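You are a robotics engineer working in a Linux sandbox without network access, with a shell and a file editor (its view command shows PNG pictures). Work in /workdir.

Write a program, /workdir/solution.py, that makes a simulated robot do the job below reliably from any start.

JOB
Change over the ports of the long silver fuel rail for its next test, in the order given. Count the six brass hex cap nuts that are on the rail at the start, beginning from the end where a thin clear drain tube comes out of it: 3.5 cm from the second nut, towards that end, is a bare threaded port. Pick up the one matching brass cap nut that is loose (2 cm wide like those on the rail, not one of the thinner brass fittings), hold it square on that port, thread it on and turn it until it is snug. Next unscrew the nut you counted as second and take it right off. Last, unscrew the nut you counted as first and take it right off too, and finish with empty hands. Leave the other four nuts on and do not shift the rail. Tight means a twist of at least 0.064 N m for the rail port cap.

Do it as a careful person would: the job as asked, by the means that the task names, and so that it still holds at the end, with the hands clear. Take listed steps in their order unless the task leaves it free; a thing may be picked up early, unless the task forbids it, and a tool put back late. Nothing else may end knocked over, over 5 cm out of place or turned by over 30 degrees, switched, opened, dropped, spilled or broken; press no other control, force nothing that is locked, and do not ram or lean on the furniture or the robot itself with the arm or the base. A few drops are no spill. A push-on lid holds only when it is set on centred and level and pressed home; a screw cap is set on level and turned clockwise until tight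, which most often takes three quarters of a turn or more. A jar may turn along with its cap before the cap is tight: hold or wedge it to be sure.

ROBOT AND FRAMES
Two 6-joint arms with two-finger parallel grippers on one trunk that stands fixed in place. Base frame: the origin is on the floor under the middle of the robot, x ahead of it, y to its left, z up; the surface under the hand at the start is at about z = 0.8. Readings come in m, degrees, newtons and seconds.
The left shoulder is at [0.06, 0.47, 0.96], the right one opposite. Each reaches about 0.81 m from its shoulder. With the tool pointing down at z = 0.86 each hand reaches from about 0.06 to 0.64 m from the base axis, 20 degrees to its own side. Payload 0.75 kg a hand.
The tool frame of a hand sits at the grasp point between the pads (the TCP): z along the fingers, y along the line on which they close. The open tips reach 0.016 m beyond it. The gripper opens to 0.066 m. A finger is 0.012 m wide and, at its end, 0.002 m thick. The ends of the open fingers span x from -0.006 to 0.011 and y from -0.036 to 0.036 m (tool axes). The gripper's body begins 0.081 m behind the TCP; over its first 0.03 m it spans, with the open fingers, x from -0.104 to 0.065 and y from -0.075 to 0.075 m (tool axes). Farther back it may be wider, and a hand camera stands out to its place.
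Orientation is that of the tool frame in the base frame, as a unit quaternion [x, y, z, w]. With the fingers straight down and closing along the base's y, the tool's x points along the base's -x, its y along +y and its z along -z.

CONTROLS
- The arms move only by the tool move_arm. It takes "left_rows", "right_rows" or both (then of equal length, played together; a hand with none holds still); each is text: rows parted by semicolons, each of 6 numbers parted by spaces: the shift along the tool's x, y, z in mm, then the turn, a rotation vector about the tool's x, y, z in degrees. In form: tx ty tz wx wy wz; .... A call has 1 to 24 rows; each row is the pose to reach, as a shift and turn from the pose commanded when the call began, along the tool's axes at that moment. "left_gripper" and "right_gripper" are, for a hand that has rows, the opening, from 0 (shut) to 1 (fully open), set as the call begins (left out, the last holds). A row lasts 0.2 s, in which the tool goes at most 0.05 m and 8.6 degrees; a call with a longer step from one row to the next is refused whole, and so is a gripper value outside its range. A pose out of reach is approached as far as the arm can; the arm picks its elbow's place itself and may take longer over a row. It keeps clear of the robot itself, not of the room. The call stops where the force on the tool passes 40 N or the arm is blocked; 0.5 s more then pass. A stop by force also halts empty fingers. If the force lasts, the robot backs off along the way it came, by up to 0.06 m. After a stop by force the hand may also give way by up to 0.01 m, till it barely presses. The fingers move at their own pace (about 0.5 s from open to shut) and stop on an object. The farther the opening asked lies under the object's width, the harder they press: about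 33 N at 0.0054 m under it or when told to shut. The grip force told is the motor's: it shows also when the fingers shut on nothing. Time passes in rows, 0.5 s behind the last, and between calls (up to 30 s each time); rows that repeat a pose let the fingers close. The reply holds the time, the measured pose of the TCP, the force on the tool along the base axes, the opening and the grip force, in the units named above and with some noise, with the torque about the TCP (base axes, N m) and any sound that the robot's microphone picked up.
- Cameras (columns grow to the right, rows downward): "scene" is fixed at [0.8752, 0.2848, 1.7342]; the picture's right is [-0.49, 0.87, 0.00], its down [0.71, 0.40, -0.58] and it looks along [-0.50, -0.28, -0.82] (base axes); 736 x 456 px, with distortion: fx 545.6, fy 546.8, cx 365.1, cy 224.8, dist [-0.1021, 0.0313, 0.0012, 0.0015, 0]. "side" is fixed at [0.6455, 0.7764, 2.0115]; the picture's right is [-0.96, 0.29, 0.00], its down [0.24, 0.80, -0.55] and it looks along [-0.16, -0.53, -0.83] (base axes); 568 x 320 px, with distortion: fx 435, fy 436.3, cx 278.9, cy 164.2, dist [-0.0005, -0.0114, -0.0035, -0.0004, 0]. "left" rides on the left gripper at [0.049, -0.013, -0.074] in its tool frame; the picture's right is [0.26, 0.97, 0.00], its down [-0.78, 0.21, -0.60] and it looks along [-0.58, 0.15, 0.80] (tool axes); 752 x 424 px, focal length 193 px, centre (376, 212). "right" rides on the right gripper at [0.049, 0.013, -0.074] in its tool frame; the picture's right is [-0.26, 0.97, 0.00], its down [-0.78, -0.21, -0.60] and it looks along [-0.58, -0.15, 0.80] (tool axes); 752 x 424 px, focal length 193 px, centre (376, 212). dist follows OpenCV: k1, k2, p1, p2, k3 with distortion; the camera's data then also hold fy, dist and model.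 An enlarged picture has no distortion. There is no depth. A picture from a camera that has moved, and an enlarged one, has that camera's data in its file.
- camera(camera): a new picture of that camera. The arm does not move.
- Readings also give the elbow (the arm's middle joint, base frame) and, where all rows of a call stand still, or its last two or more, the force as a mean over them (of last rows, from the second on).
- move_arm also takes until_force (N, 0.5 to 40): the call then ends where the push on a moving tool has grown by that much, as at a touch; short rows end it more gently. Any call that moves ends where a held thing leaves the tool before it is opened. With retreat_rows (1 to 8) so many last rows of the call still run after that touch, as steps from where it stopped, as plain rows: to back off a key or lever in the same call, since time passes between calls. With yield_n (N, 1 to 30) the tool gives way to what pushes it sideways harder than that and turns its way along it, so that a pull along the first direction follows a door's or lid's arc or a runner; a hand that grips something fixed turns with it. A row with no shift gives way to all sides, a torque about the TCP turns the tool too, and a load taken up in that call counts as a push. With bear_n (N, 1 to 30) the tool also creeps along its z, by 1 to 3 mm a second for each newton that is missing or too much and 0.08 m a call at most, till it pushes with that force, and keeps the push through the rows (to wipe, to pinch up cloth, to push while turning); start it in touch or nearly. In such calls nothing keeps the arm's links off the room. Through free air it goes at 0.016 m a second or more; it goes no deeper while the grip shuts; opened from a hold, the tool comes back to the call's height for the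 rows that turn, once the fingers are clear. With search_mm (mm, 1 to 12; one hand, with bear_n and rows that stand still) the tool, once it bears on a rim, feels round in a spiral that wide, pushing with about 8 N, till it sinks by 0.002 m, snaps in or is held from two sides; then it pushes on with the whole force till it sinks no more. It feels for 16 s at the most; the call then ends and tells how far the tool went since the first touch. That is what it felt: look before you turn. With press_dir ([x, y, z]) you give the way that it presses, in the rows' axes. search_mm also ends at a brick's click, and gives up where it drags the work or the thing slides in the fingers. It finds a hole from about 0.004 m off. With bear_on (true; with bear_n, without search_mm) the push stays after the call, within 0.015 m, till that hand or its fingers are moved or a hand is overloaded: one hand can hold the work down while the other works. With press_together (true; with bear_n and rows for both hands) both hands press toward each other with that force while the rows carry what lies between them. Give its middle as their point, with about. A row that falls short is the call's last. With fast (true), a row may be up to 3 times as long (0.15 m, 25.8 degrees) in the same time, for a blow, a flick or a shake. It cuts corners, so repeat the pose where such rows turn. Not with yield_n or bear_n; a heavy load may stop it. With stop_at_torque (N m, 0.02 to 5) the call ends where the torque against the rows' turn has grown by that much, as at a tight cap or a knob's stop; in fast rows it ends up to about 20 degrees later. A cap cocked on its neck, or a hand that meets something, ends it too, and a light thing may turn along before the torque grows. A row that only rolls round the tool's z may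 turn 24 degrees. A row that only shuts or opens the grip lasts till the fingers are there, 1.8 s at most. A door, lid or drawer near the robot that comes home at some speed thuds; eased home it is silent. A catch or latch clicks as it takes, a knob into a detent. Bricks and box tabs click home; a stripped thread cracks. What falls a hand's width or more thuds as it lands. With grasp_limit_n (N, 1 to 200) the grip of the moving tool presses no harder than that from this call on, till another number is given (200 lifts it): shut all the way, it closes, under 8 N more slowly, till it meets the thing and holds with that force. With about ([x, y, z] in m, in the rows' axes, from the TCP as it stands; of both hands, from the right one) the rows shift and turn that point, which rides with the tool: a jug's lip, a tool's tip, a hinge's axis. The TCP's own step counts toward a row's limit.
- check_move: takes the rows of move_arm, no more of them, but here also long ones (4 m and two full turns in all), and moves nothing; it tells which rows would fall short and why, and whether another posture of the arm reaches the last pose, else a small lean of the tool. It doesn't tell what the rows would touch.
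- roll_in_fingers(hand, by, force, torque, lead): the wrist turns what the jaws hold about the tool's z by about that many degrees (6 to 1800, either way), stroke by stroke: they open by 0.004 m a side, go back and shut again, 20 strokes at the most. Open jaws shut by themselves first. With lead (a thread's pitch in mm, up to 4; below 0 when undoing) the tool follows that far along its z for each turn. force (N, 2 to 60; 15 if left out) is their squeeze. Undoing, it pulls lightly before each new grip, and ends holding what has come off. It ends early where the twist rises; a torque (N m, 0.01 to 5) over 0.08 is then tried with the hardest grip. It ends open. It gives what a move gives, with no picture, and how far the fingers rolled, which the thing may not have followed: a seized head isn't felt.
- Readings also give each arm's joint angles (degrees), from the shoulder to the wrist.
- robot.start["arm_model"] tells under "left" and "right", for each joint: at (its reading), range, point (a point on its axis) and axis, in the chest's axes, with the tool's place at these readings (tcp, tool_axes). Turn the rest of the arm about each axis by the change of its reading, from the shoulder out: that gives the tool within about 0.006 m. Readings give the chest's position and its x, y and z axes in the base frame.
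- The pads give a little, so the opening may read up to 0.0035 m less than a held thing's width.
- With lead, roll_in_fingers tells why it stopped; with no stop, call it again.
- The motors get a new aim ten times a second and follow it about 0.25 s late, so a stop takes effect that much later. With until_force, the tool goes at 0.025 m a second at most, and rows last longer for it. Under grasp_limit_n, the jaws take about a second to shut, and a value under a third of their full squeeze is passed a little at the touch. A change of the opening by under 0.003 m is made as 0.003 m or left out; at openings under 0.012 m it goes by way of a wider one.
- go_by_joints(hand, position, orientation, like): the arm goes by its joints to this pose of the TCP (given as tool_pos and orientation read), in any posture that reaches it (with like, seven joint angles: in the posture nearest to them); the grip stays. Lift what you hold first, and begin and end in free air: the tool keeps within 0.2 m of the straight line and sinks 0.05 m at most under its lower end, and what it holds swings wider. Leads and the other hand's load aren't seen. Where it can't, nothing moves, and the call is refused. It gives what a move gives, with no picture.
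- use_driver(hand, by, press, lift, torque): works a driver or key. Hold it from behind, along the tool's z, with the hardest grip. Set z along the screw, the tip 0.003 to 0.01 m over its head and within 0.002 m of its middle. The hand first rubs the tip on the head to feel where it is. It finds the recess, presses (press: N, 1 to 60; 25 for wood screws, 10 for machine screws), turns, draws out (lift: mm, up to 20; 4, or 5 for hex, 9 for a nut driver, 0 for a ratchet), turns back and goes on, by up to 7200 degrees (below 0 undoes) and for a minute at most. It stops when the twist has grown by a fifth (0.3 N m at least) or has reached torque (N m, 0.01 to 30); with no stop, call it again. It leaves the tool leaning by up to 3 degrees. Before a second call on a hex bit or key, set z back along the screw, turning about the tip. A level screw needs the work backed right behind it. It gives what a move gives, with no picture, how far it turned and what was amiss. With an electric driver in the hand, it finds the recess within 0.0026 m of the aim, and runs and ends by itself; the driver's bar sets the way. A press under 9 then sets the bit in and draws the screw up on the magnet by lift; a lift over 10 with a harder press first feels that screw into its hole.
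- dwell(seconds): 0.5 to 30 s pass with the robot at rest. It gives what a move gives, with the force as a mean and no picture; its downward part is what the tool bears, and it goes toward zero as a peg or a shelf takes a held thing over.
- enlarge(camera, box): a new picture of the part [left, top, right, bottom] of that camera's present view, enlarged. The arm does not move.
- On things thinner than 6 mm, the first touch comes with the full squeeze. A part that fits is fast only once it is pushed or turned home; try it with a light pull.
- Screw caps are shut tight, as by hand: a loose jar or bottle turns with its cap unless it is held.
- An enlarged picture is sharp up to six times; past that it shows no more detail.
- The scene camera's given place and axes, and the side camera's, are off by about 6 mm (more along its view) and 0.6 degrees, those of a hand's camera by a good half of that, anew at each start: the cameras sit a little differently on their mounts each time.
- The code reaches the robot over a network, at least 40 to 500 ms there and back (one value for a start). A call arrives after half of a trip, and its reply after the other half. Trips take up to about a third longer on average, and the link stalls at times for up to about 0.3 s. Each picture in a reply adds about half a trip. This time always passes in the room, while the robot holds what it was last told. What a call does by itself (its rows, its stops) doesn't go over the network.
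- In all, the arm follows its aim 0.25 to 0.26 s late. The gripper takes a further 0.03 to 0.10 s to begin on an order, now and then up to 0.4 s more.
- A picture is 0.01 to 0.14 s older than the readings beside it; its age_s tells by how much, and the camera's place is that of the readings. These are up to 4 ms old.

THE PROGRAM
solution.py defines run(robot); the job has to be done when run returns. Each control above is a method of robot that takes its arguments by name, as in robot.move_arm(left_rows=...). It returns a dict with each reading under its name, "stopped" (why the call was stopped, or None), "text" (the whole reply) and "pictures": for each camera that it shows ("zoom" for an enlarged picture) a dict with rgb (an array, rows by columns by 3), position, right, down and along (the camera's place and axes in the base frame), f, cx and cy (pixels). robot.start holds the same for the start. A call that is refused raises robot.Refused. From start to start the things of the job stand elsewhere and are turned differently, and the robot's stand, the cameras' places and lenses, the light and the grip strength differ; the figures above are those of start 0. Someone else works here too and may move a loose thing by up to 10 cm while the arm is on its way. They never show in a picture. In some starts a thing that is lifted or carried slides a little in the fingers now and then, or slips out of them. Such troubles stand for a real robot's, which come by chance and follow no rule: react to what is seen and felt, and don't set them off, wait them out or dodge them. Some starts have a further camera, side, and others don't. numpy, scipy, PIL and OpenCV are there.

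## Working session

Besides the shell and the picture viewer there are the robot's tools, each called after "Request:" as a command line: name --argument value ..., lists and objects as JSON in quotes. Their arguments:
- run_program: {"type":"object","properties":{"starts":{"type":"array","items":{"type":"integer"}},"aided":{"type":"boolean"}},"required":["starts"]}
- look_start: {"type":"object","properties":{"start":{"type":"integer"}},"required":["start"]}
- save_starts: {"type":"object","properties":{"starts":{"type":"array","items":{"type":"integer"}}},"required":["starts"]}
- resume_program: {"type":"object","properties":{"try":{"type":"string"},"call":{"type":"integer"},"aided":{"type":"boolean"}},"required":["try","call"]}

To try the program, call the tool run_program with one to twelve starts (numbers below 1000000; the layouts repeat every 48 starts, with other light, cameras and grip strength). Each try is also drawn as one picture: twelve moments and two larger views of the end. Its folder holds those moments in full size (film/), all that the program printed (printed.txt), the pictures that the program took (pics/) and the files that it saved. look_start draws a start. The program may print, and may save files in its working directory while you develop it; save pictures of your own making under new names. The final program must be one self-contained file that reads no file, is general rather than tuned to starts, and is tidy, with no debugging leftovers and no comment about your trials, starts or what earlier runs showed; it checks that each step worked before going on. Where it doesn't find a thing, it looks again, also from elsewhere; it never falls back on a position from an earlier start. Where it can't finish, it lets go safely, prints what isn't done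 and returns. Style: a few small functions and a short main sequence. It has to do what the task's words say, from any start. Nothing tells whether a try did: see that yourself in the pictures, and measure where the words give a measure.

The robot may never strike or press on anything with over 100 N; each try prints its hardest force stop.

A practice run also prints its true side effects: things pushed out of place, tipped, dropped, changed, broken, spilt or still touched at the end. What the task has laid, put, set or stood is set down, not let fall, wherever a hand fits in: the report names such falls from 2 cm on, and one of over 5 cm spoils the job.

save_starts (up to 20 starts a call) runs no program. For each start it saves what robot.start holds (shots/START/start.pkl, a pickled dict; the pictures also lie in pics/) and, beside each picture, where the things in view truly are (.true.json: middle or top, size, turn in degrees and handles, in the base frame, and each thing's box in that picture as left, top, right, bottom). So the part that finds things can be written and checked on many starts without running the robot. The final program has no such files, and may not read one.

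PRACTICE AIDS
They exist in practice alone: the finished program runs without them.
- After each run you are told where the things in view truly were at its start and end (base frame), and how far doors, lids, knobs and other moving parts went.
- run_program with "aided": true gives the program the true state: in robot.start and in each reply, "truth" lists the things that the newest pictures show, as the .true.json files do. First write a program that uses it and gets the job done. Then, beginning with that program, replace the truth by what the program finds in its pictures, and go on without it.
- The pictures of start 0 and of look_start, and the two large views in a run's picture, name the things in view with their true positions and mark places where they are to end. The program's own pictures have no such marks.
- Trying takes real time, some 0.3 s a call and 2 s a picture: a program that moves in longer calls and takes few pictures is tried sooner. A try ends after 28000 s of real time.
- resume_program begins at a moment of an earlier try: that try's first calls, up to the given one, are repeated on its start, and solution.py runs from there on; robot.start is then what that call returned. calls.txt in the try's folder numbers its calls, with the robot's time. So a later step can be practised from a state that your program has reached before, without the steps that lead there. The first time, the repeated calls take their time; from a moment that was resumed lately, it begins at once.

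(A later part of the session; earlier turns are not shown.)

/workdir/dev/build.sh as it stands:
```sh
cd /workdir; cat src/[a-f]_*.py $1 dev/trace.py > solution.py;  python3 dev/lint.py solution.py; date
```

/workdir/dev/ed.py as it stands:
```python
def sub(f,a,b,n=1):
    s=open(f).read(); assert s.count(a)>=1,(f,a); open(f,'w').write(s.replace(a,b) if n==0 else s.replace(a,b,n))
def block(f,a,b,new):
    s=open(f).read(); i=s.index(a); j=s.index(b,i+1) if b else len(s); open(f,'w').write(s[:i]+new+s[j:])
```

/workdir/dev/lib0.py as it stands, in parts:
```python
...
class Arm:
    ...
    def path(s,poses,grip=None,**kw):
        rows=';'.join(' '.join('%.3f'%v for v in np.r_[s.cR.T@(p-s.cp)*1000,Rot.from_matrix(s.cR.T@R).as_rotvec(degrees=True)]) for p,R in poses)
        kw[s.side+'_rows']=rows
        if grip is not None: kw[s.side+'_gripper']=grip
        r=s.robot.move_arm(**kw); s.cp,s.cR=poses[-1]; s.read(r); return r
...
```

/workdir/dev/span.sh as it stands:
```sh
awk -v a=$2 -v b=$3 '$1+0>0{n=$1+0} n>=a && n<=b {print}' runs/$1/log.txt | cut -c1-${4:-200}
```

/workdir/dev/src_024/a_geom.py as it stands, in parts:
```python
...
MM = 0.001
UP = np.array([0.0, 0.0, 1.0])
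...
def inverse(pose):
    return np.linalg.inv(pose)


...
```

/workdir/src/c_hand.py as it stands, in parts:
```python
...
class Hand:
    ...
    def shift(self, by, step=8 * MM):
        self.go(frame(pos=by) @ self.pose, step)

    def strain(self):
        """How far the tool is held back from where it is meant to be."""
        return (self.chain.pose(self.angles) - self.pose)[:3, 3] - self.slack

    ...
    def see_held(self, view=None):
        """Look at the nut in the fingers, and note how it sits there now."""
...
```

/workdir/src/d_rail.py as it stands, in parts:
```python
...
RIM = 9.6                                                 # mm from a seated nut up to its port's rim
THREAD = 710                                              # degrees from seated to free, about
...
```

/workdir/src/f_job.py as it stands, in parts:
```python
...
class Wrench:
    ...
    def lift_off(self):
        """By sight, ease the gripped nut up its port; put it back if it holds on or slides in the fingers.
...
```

Request:
run_program --starts '[76,75,56,65,60,68]' --aided true

```text
start 76: the program ran to its end; ended at 148 s after 167 calls; force stops 0; side effects: none; picture: runs/025_start76/film.png
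truly, at the start (base frame, m): fuel rail assembly middle [0.498, -0.061, 0.844], turned 0.0 degrees; rail port cap middle [0.35, -0.1, 0.811], turned -90.0 degrees; holder drain tube middle [0.521, -0.094, 0.845]; rail port cap middle [0.579, 0.151, 0.879], turned 0.0 degrees; rail port cap middle [0.581, -0.179, 0.879], turned 0.0 degrees; rail port cap middle [0.581, -0.215, 0.879], turned 0.0 degrees; rail port cap middle [0.58, -0.03, 0.879], turned 0.0 degrees; rail port cap middle [0.582, -0.292, 0.879], turned 0.0 degrees; rail port cap middle [0.582, -0.328, 0.879], turned 0.0 degrees; two-clip lead housing middle [0.701, 0.216, 0.808], turned -179.0 degrees
truly, at the end (base frame, m): fuel rail assembly middle [0.498, -0.061, 0.844], turned 0.0 degrees; rail port cap middle [0.58, 0.003, 0.882], turned -84.0 degrees; rail port cap middle [0.58, -0.03, 0.879], turned 0.0 degrees; holder drain tube middle [0.521, -0.094, 0.845]; rail port cap middle [0.579, 0.151, 0.879], turned 0.0 degrees; rail port cap middle [0.581, -0.179, 0.879], turned 0.0 degrees; small centring ring middle [0.734, 0.021, 0.807], turned -90.0 degrees; large centring ring middle [0.733, -0.082, 0.807], turned -90.0 degrees; rail port cap middle [0.581, -0.215, 0.879], turned 0.0 degrees; short cap screw middle [0.789, 0.046, 0.808], turned -90.0 degrees; short cap screw middle [0.807, 0.047, 0.808], turned -90.0 degrees; two-clip lead housing middle [0.701, 0.216, 0.808], turned -179.0 degrees; short cap screw middle [0.827, 0.05, 0.808], turned -90.0 degrees; drilled centring ring middle [0.739, -0.195, 0.807], turned -90.0 degrees; A15 lead housing middle [0.738, 0.222, 0.808], turned -180.0 degrees; rail port cap middle [0.582, -0.292, 0.879], turned 0.0 degrees
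truly, parts that move: clip jaw lever turns from 0 (shut) to 26 (open) degrees: -0 at the start, -0 to -0 on the way, -0 at the end; clip jaw lever turns from 0 (shut) to 26 (open) degrees: -0 at the start, -0 to -0 on the way, -0 at the end; socket latch button slides from 0 (shut) to 4 (open) mm: -0 at the start, -0 to -0 on the way, -0 at the end; test key slides from 0 (shut) to 2 (open) mm: -0 at the start, -0 to -0 on the way, -0 at the end
164 no lift
166 lean 45 its [18, 8, 19]
REAL 411 s

start 75: the program ran to its end; ended at 67 s after 60 calls; force stops 0; side effects: none; picture: runs/025_start75/film.png
truly, at the start (base frame, m): fuel rail assembly middle [0.455, -0.056, 0.844], turned -1.0 degrees; rail port cap middle [0.3, -0.05, 0.811], turned -90.0 degrees; holder drain tube middle [0.477, -0.089, 0.845]; rail port cap middle [0.537, 0.156, 0.879], turned -1.0 degrees; rail port cap middle [0.537, -0.174, 0.879], turned -1.0 degrees; rail port cap middle [0.537, -0.21, 0.879], turned -1.0 degrees; rail port cap middle [0.537, -0.026, 0.879], turned -1.0 degrees; rail port cap middle [0.538, -0.287, 0.879], turned -1.0 degrees; rail port cap middle [0.538, -0.324, 0.879], turned -1.0 degrees; two-clip lead housing middle [0.651, 0.266, 0.808], turned -179.0 degrees; small centring ring middle [0.684, 0.071, 0.807], turned -90.0 degrees; drilled centring ring middle [0.689, -0.145, 0.807], turned -90.0 degrees; large centring ring middle [0.683, -0.032, 0.807], turned -90.0 degrees; A15 lead housing middle [0.688, 0.272, 0.808], turned -180.0 degrees; rail drain tube middle [0.707, 0.229, 0.819]
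truly, at the end (base frame, m): fuel rail assembly middle [0.455, -0.056, 0.844], turned -1.0 degrees; rail port cap middle [0.538, 0.008, 0.882], turned -87.0 degrees; rail port cap middle [0.537, -0.026, 0.879], turned -1.0 degrees; holder drain tube middle [0.477, -0.089, 0.845]; rail port cap middle [0.537, 0.156, 0.879], turned -1.0 degrees; rail port cap middle [0.537, -0.174, 0.879], turned -1.0 degrees; large centring ring middle [0.683, -0.032, 0.807], turned -90.0 degrees; small centring ring middle [0.684, 0.071, 0.807], turned -90.0 degrees; rail port cap middle [0.537, -0.211, 0.879], turned -1.0 degrees; short cap screw middle [0.739, 0.096, 0.808], turned -90.0 degrees; drilled centring ring middle [0.689, -0.145, 0.807], turned -90.0 degrees; short cap screw middle [0.757, 0.097, 0.808], turned -90.0 degrees; short cap screw middle [0.777, 0.1, 0.808], turned -90.0 degrees; rail port cap middle [0.538, -0.324, 0.879], turned -1.0 degrees; rail drain tube middle [0.707, 0.229, 0.819]; two-clip lead housing middle [0.651, 0.266, 0.808], turned -179.0 degrees
truly, parts that move: clip jaw lever turns from 0 (shut) to 26 (open) degrees: -0 at the start, -0 to -0 on the way, -0 at the end; clip jaw lever turns from 0 (shut) to 26 (open) degrees: -0 at the start, -0 to -0 on the way, -0 at the end; socket latch button slides from 0 (shut) to 4 (open) mm: -0 at the start, -0 to -0 on the way, -0 at the end; test key slides from 0 (shut) to 2 (open) mm: -0 at the start, -0 to -0 on the way, -0 at the end; power key slides from 0 (shut) to 2 (open) mm: -0 at the start, -0 to -0 on the way, -0 at the end; ohm key slides from 0 (shut) to 2 (open) mm: -0 at the start, -0 to -0 on the way, -0 at the end
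57 no lift
59 lean 40 its [7]
REAL 147 s

start 56: the program ran to its end; ended at 196 s after 224 calls; force stops 0; side effects: none; picture: runs/025_start56/film.png
truly, at the start (base frame, m): fuel rail assembly middle [0.47, -0.021, 0.844], turned 2.0 degrees; rail port cap middle [0.3, -0.15, 0.811], turned -90.0 degrees; holder drain tube middle [0.494, -0.053, 0.845]; rail port cap middle [0.543, 0.194, 0.879], turned 2.0 degrees; rail port cap middle [0.551, 0.013, 0.879], turned 2.0 degrees; rail port cap middle [0.558, -0.135, 0.879], turned 2.0 degrees; rail port cap middle [0.559, -0.172, 0.879], turned 2.0 degrees; rail port cap middle [0.563, -0.248, 0.879], turned 2.0 degrees; rail port cap middle [0.565, -0.285, 0.879], turned 2.0 degrees; two-clip lead housing middle [0.651, 0.166, 0.808], turned -179.0 degrees; A15 lead housing middle [0.688, 0.172, 0.808], turned -180.0 degrees; large centring ring middle [0.683, -0.132, 0.807], turned -90.0 degrees; two-clip lead middle [0.654, 0.277, 0.802]; two-clip lead middle [0.661, 0.275, 0.803]; small centring ring middle [0.684, -0.029, 0.807], turned -90.0 degrees; drilled centring ring middle [0.689, -0.245, 0.807], turned -90.0 degrees
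truly, at the end (base frame, m): fuel rail assembly middle [0.47, -0.021, 0.844], turned 2.0 degrees; rail port cap middle [0.312, 0.177, 0.811], turned -130.0 degrees; rail port cap middle [0.543, 0.194, 0.879], turned 2.0 degrees; rail port cap middle [0.551, 0.013, 0.879], turned 2.0 degrees; holder drain tube middle [0.494, -0.053, 0.845]; rail port cap middle [0.565, -0.285, 0.879], turned 2.0 degrees; two-clip lead housing middle [0.651, 0.166, 0.808], turned -179.0 degrees; rail port cap middle [0.563, -0.248, 0.879], turned 2.0 degrees; two-clip lead middle [0.654, 0.277, 0.802]; socket latch button middle [0.6, -0.665, 0.883], slid to -0.0 (shut 0.0, open 0.004); two-clip lead middle [0.661, 0.275, 0.803]; crocodile clip middle [0.635, 0.377, 0.804], turned -90.0 degrees; A15 lead housing middle [0.688, 0.172, 0.808], turned -180.0 degrees; clip jaw lever middle [0.635, 0.39, 0.804], turned to -0.0 degrees (shut 0.0, open 26.0); A15 unit injector lead middle [0.695, 0.272, 0.804]; rail port cap middle [0.559, -0.172, 0.879], turned 2.0 degrees
truly, parts that move: clip jaw lever turns from 0 (shut) to 26 (open) degrees: -0 at the start, -0 to -0 on the way, -0 at the end; clip jaw lever turns from 0 (shut) to 26 (open) degrees: -0 at the start, -0 to -0 on the way, -0 at the end; socket latch button slides from 0 (shut) to 4 (open) mm: -0 at the start, -0 to -0 on the way, -0 at the end; test key slides from 0 (shut) to 2 (open) mm: -0 at the start, -0 to -0 on the way, -0 at the end; clip jaw lever turns from 0 (shut) to 26 (open) degrees: -0 at the start, -0 to -0 on the way, -0 at the end
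210 lean 35 its [20, 11, 8, 13]
REAL 564 s

start 65: the program ran to its end; ended at 89 s after 93 calls; force stops 0; side effects: rail cap tipped; picture: runs/025_start65/film.png
truly, at the start (base frame, m): fuel rail assembly middle [0.513, -0.033, 0.844], turned 0.0 degrees; rail port cap middle [0.35, -0.1, 0.811], turned -90.0 degrees; rail port cap middle [0.593, 0.18, 0.879], turned 0.0 degrees; rail port cap middle [0.595, -0.002, 0.879], turned 0.0 degrees; holder drain tube middle [0.536, -0.066, 0.845]; rail port cap middle [0.597, -0.151, 0.879], turned 0.0 degrees; rail port cap middle [0.597, -0.187, 0.879], turned 0.0 degrees; rail port cap middle [0.598, -0.264, 0.879], turned 0.0 degrees; rail port cap middle [0.598, -0.3, 0.879], turned 0.0 degrees; two-clip lead housing middle [0.701, 0.216, 0.808], turned -179.0 degrees
truly, at the end (base frame, m): fuel rail assembly middle [0.513, -0.033, 0.844], turned 0.0 degrees; rail port cap middle [0.595, -0.002, 0.879], turned 0.0 degrees; rail port cap middle [0.64, 0.024, 0.808], turned 78.0 degrees; holder drain tube middle [0.536, -0.066, 0.845]; rail port cap middle [0.593, 0.18, 0.879], turned 0.0 degrees; small centring ring middle [0.734, 0.021, 0.807], turned -90.0 degrees; rail port cap middle [0.597, -0.151, 0.879], turned 0.0 degrees; large centring ring middle [0.733, -0.082, 0.807], turned -90.0 degrees; short cap screw middle [0.789, 0.045, 0.808], turned -90.0 degrees; rail port cap middle [0.597, -0.187, 0.879], turned 0.0 degrees; two-clip lead housing middle [0.701, 0.216, 0.808], turned -179.0 degrees; short cap screw middle [0.807, 0.047, 0.808], turned -90.0 degrees; A15 lead housing middle [0.738, 0.222, 0.808], turned -180.0 degrees; short cap screw middle [0.827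, 0.05, 0.808], turned -90.0 degrees; A14 lead housing middle [0.777, 0.224, 0.808], turned 172.0 degrees; sensor lead plug middle [0.799, 0.213, 0.806], turned 179.0 degrees
truly, parts that move: clip jaw lever turns from 0 (shut) to 26 (open) degrees: -0 at the start, -0 to -0 on the way, -0 at the end; clip jaw lever turns from 0 (shut) to 26 (open) degrees: -0 at the start, -0 to -0 on the way, -0 at the end; socket latch button slides from 0 (shut) to 4 (open) mm: -0 at the start, -0 to -0 on the way, -0 at the end; test key slides from 0 (shut) to 2 (open) mm: -0 at the start, -0 to -0 on the way, -0 at the end
90 no lift
92 lean 45 its [15]
REAL 230 s

start 60: the program ran to its end; ended at 56 s after 56 calls; force stops 0; side effects: none; picture: runs/025_start60/film.png
truly, at the start (base frame, m): fuel rail assembly middle [0.514, 0.074, 0.844], turned 177.0 degrees; rail port cap middle [0.423, -0.134, 0.879], turned 177.0 degrees; rail port cap middle [0.43, 0.047, 0.879], turned 177.0 degrees; rail port cap middle [0.437, 0.196, 0.879], turned 177.0 degrees; rail port cap middle [0.438, 0.232, 0.879], turned 177.0 degrees; rail drain tube middle [0.246, -0.225, 0.838]; holder drain tube middle [0.493, 0.108, 0.845]; rail port cap middle [0.35, 0.0, 0.811], turned -90.0 degrees; rail port cap middle [0.441, 0.309, 0.879], turned 177.0 degrees; rail port cap middle [0.443, 0.345, 0.879], turned 177.0 degrees
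truly, at the end (base frame, m): fuel rail assembly middle [0.514, 0.074, 0.844], turned 177.0 degrees; rail port cap middle [0.429, 0.013, 0.882], turned -111.0 degrees; rail port cap middle [0.43, 0.047, 0.879], turned 177.0 degrees; holder drain tube middle [0.493, 0.108, 0.845]; rail port cap middle [0.423, -0.134, 0.879], turned 177.0 degrees; rail port cap middle [0.437, 0.196, 0.879], turned 177.0 degrees; rail port cap middle [0.443, 0.345, 0.879], turned 177.0 degrees; rail port cap middle [0.438, 0.232, 0.879], turned 177.0 degrees; rail port cap middle [0.441, 0.309, 0.879], turned 177.0 degrees; rail drain tube middle [0.246, -0.225, 0.838]; large centring ring middle [0.733, 0.018, 0.807], turned -90.0 degrees; small centring ring middle [0.734, 0.121, 0.807], turned -90.0 degrees; drilled centring ring middle [0.739, -0.095, 0.807], turned -90.0 degrees; short cap screw middle [0.789, 0.145, 0.808], turned -90.0 degrees; crocodile clip middle [0.685, 0.527, 0.804], turned -90.0 degrees; clip jaw lever middle [0.685, 0.54, 0.804], turned to -0.0 degrees (shut 0.0, open 26.0)
truly, parts that move: clip jaw lever turns from 0 (shut) to 26 (open) degrees: -0 at the start, -0 to -0 on the way, -0 at the end; clip jaw lever turns from 0 (shut) to 26 (open) degrees: -0 at the start, -0 to -0 on the way, -0 at the end; socket latch button slides from 0 (shut) to 4 (open) mm: -0 at the start, -0 to -0 on the way, -0 at the end; test key slides from 0 (shut) to 2 (open) mm: -0 at the start, -0 to -0 on the way, -0 at the end; clip jaw lever turns from 0 (shut) to 26 (open) degrees: -0 at the start, -0 to -0 on the way, -0 at the end; power key slides from 0 (shut) to 2 (open) mm: -0 at the start, -0 to -0 on the way, -0 at the end; ohm key slides from 0 (shut) to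 2 (open) mm: -0 at the start, -0 to -0 on the way, -0 at the end
53 no lift
55 lean 20 its [7]
REAL 201 s

start 68: the program ran to its end; ended at 168 s after 194 calls; force stops 0; side effects: none; picture: runs/025_start68/film.png
truly, at the start (base frame, m): fuel rail assembly middle [0.503, 0.125, 0.844], turned 180.0 degrees; rail port cap middle [0.422, -0.087, 0.879], turned 180.0 degrees; rail port cap middle [0.421, 0.094, 0.879], turned 180.0 degrees; rail port cap middle [0.42, 0.243, 0.879], turned 180.0 degrees; rail port cap middle [0.42, 0.279, 0.879], turned 180.0 degrees; rail drain tube middle [0.25, -0.189, 0.837]; rail port cap middle [0.35, -0.05, 0.811], turned -90.0 degrees; holder drain tube middle [0.48, 0.158, 0.845]; rail port cap middle [0.419, 0.356, 0.879], turned 180.0 degrees; rail port cap middle [0.419, 0.392, 0.879], turned 180.0 degrees
truly, at the end (base frame, m): fuel rail assembly middle [0.503, 0.125, 0.844], turned 180.0 degrees; rail port cap middle [0.54, 0.284, 0.811], turned -65.0 degrees; rail port cap middle [0.42, 0.279, 0.879], turned 180.0 degrees; rail port cap middle [0.42, 0.243, 0.879], turned 180.0 degrees; holder drain tube middle [0.48, 0.158, 0.845]; rail port cap middle [0.419, 0.356, 0.879], turned 180.0 degrees; rail port cap middle [0.419, 0.392, 0.879], turned 180.0 degrees; two-clip lead housing middle [0.701, 0.266, 0.808], turned -179.0 degrees; two-clip lead middle [0.705, 0.377, 0.802]; two-clip lead middle [0.711, 0.375, 0.803]; A15 lead housing middle [0.738, 0.272, 0.808], turned -180.0 degrees; rail port cap middle [0.421, 0.094, 0.879], turned 180.0 degrees; A15 unit injector lead middle [0.745, 0.371, 0.804]; A14 lead housing middle [0.777, 0.274, 0.808], turned 172.0 degrees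; crocodile clip middle [0.685, 0.477, 0.804], turned -90.0 degrees; clip jaw lever middle [0.685, 0.49, 0.804], turned to -0.0 degrees (shut 0.0, open 26.0)
truly, parts that move: clip jaw lever turns from 0 (shut) to 26 (open) degrees: -0 at the start, -0 to -0 on the way, -0 at the end; clip jaw lever turns from 0 (shut) to 26 (open) degrees: -0 at the start, -0 to -0 on the way, -0 at the end; socket latch button slides from 0 (shut) to 4 (open) mm: -0 at the start, -0 to -0 on the way, -0 at the end; test key slides from 0 (shut) to 2 (open) mm: -0 at the start, -0 to -0 on the way, -0 at the end; power key slides from 0 (shut) to 2 (open) mm: -0 at the start, -0 to -0 on the way, -0 at the end; clip jaw lever turns from 0 (shut) to 26 (open) degrees: -0 at the start, -0 to -0 on the way, -0 at the end
177 lean 10 its [12, 13, 13, 7]
REAL 679 s
```

```bash
cd /workdir; sh dev/span.sh 025_start65 74 93 150; echo; sh dev/span.sh 025_start75 50 60 150; echo; sh dev/span.sh 025_start60 47 56 150; echo;  sh dev/span.sh 025_start76 158 166 150
```

```text
  74 l t73 [590.   40.8 905.1] az -37 strain [-0.1  0.1  5.3] F [19.2, -13.7, -4.7] Tz -0.02 w 16.0 25.7  
  75   fit Nut 0.73 [595.7  36.6 880.9] tilt [-0.6  0.2] yaw -6.9 d [-0.1  0.1  0. ] tool [12.8  0.1 21.6] ax [-46.4  -0.2]
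  76 l t74 [589.7  40.6 905.8] az -37 strain [0.3 0.4 5.3] F [7.2, -7.1, -7.1] Tz 0.01 w 16.0 25.8  
  77   fit Nut 0.73 [595.5  36.4 881.6] tilt [-0.6  0.2] yaw -7.1 d [ 0.1 -0.1 -0. ] tool [12.8  0.1 21.7] ax [-46.4  -0.2]
  78 l t76 [589.5  40.8 906.5] az -37 strain [0.8 0.5 5.3] F [4.7, -3.7, -8.6] Tz -0.02 w 16.0 25.8  
  79   fit Nut 0.73 [595.2  36.5 882.3] tilt [-0.6  0.3] yaw -7.1 d [-0.  0.  0.] tool [12.8  0.1 21.7] ax [-46.4  -0.1]
  80 l t78 [590.   41.  907.5] az -37 strain [0.8 0.4 5. ] F [10.1, -9.9, -4.8] Tz -0.06 w 16.0 25.7  
  81   fit Nut 0.71 [595.8  36.7 883.3] tilt [-0.5  0.3] yaw -7.2 d [ 0.1 -0.1 -0. ] tool [12.8  0.1 21.8] ax [-46.4  -0.1]
  82 l t79 [589.8  41.5 907.7] az -37 strain [ 1.  -0.1  5.8] F [-1.2, -1.3, -9.1] Tz 0.03 w 16.0 26.4  
  83   fit Nut 0.72 [595.4  37.3 883.5] tilt [-0.4  0.3] yaw -7.2 d [-0.1  0.1  0. ] tool [12.8  0.1 21.7] ax [-46.4  -0.1]
  84 l t81 [590.9  41.3 909.8] az -37 strain [ 0.2 -0.5  3.9] F [-3.2, 4.3, -0.2] Tz 0.01 w 16.0 26.0  
  85   fit Nut 0.73 [596.6  37.1 885.7] tilt [-0.7  0.3] yaw -7.1 d [-0.1  0.   0. ] tool [12.9  0.1 21.6] ax [-46.5  -0.1]
  86 l t83 [590.4  41.1 909.8] az -37 strain [-0.1 -0.7  6. ] F [15.9, -10.9, -6.1] Tz -0.03 w 16.0 26.5  
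  87   fit Nut 0.72 [596.1  36.9 885.7] tilt [-0.6  0.3] yaw -6.9 d [0. 0. 0.] tool [12.9  0.1 21.6] ax [-46.4  -0.1]
  88 l t84 [590.2  41.2 909.8] az -37 strain [-0.3 -1.   6. ] F [4.7, -3.4, -6.3] Tz 0.02 w 16.0 25.6  
  89   fit Nut 0.73 [595.8  37.1 885.6] tilt [-0.4  0.2] yaw -7.0 d [-0.  0.  0.] tool [12.9  0.1 21.6] ax [-46.5  -0.1]
  90 l t86 [592.6  38.7 907.6] az -37 strain [-2.5  2.1 -6.6] F [-0.1, -2.5, 10.5] Tz -0.03 w 16.0 26.0  
no lift
  91 l t87 [591.3  40.2 897. ] az -38 strain [-1.2  0.6  4. ] F [2.1, -3.3, 5.7] Tz -0.1 w 25.0 0.0  ['heard: thud']
  92 l t89 [591.6  43.4 930.7] az -37 strain [-1.5 -2.6  5.3] F [0.5, 1.4, -9.0] Tz 0.01 w 25.0 0.0  
lean 45 its [15]

  50   fit Nut 0.71 [538.2  10.2 877.2] tilt [0.3 0.4] yaw -14.0 d [ 0.1 -0.1  0. ] tool [ 9.3  0.1 21.1] ax [-39.8  -0.2]
  50   fit Port 0.85 [538.7  10.  871.1] tilt [0.1 0.1] yaw -29.2 d [0.  0.2 0.3] tool [12.8  0.4 26.1] ax [-39.9  -0.6]
  51 l t56 [534.3  14.6 895. ] az -44 strain [ 1.8 -1.5  0.3] F [-27.4, 24.7, 2.4] Tz 0.04 w 16.0 33.0  
  52   fit Nut 0.70 [538.8  10.2 872.8] tilt [-0.  0.] yaw -13.8 d [ 0.   0.1 -0. ] tool [ 9.3  0.2 21.1] ax [-39.7  -0.7]
  52   fit Port 0.80 [538.9   9.9 869.8] tilt [0.1 0.1] yaw -29.2 d [ 0.2 -0.1 -1.3] tool [11.   0.2 23.6] ax [-39.7  -0.6]
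  53   fit Nut 0.73 [538.7  10.2 872.9] tilt [-0.   0.1] yaw -14.1 d [-0.1  0.   0. ] tool [ 9.3  0.2 21. ] ax [-39.6  -0.7]
  54 l t59 [534.5  14.5 894.8] az -44 strain [-0.2  0.1  0.2] F [1.9, -0.8, 11.3] Tz -0.06 w 16.0 33.0  
  55 l t61 [534.   14.7 895.2] az -44 strain [ 0.3 -0.1  5.6] F [8.6, -9.4, -9.4] Tz -0.04 w 16.0 33.0  
  56   fit Nut 0.72 [538.2  10.4 873.2] tilt [0.1 0.1] yaw -13.7 d [ 0.1  0.  -0.1] tool [ 9.4  0.2 20.8] ax [-39.6  -0.6]
  57 l t62 [534.1  15.2 895.9] az -44 strain [ 0.4 -0.8 -1. ] F [3.1, -4.6, 6.0] Tz -0.02 w 16.0 32.8  
no lift
  58 l t64 [534.4  15.  895.1] az -44 strain [ 0.1 -0.6 -0.2] F [10.2, -9.7, 1.8] Tz -0.06 w 25.0 0.0  
  59 l t66 [535.6  16.3 927.4] az -44 strain [-1.1 -1.9  2.5] F [-1.4, 1.4, -8.4] Tz 0.0 w 25.0 0.2  
lean 40 its [7]

  47 r t47 [426.7  10.9 897.7] az 52 strain [-0.5 -0.4 -0.1] F [2.1, 2.8, 5.4] Tz -0.01 w 16.0 33.4  
  48   fit Nut 0.76 [428.5  13.1 876.1] tilt [ 0.1 -0.5] yaw 21.4 d [-0.  0. -0.] tool [ 5.   0.1 21.2] ax [-20.2  -0.8]
  48   fit Port 0.86 [428.6  13.1 872.1] tilt [-0.   0.1] yaw 28.3 d [-0.1  0.3  0.4] tool [ 6.3  0.1 25. ] ax [-20.6  -0.3]
  49   fit Nut 0.78 [428.5  13.  876.2] tilt [-0.2 -0.6] yaw 21.3 d [-0.  -0.   0.1] tool [ 5.   0.1 21.1] ax [-20.   -0.6]
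  50 r t49 [426.7  10.7 896.1] az 52 strain [-0.   0.2  1.6] F [-10.1, -14.0, -0.5] Tz -0.01 w 16.0 34.1  
  51 r t51 [426.7  10.4 899. ] az 52 strain [-0.   0.5  3.1] F [1.2, 1.7, -9.5] Tz -0.01 w 16.0 32.7  
  52   fit Nut 0.79 [428.5  12.5 877.2] tilt [0.6 0.3] yaw 21.3 d [ 0.1 -0.1 -1.9] tool [ 4.9  0.1 21.4] ax [-20.7  -0.8]
  53 r t52 [426.2  10.7 897. ] az 52 strain [0.5 0.2 1. ] F [5.3, 5.8, 4.4] Tz 0.08 w 16.0 32.6  
no lift
  54 r t54 [426.4  10.4 896.4] az 52 strain [0.3 0.5 1.6] F [-3.2, -5.5, -1.4] Tz -0.02 w 25.0 0.1  
  55 r t56 [426.7  10.4 929.5] az 52 strain [-0.   0.5  3.5] F [-1.3, -0.6, -10.0] Tz 0.03 w 25.0 0.1  
lean 20 its [7]

 158 l t140 [564.5  -5.7 900.1] az -42 strain [-0.8  1.  -1.2] F [3.7, -3.1, 4.7] Tz 0.03 w 16.1 22.4  
 159   fit Nut 0.65 [569.1  -9.7 875.2] tilt [-0.1 -0.2] yaw -11.2 d [ 0.1 -0.  -0. ] tool [14.6  0.2 21. ] ax [-48.6  -0.5]
 159   fit Port 0.80 [570.2 -10.7 871.2] tilt [-0.4  0.1] yaw -29.6 d [ 0.1 -0.1  0. ] tool [16.7  0.3 24.8] ax [-48.3  -0.5]
 160   fit Nut 0.66 [569.2  -9.9 875.1] tilt [-0.3  0.5] yaw -11.3 d [ 0.1 -0.2 -0.1] tool [14.5  0.1 21.3] ax [-48.   -0.1]
 161 l t143 [564.3  -5.8 899.4] az -42 strain [0.2 0.1 0.7] F [-9.9, 12.3, -0.5] Tz -0.07 w 16.1 21.9  
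 162 l t144 [564.3  -5.7 900.9] az -42 strain [0.2 0.  4.5] F [1.1, 0.8, -10.6] Tz -0.01 w 16.1 21.6  
 163   fit Nut 0.67 [569.1  -9.9 875.8] tilt [-0.5  0.3] yaw -11.3 d [-0.  -0.3 -0.8] tool [14.4  0.1 21.5] ax [-47.5  -0.2]
 164 l t145 [564.4  -5.3 900.4] az -42 strain [ 0.  -0.4 -0.2] F [9.3, -6.2, 4.3] Tz 0.07 w 16.1 21.9  
no lift
 165 l t146 [562.8  -4.5 896.9] az -42 strain [ 1.6 -1.2  3.3] F [-0.7, 1.5, 4.3] Tz 0.08 w 25.1 0.0  
 166 l t148 [562.   -6.  927.7] az -42 strain [2.4 0.3 7.5] F [-1.4, 1.1, -9.2] Tz -0.05 w 25.1 0.1  
lean 45 its [18, 8, 19]
```

```bash
cd /workdir; python3 - <<'E'
import sys; sys.path.insert(0,'dev')
from ed import *
block('src/f_job.py',"    def lift_off","def tighten",'''    def lift_off(self):
        """By sight, ease the gripped nut up its port; put it back if it holds on or slides in the fingers.
        Returns whether it is off."""
        hand, risen = self.hand, np.zeros(3)
        hand.held = gripped = inverse(hand.pose) @ self.nut
        for pulls in range(10):
            hand.shift(np.r_[-risen[:2], 6 * MM + min(2 * pulls * MM - hand.strain()[2], 0)], 2 * MM)
            risen = (hand.see_held() - self.nut)[:3, 3]
            if risen[2] > RIM * MM:
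                break
            holds_on = risen[2] < 2.5 * MM and self.rail.turned[self.along] < THREAD + 60 * pulls
            if holds_on or (risen[2] < 5 * MM and (hand.held - gripped)[2, 3] > 2 * MM):
                hand.held = None
                hand.shift(-risen - hand.strain())
                return False
        hand.shift(25 * MM * UP, 5 * MM)
        hand.see_held()
        return True


''')
E
sh dev/build.sh
```

```text
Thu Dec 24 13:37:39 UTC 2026
```

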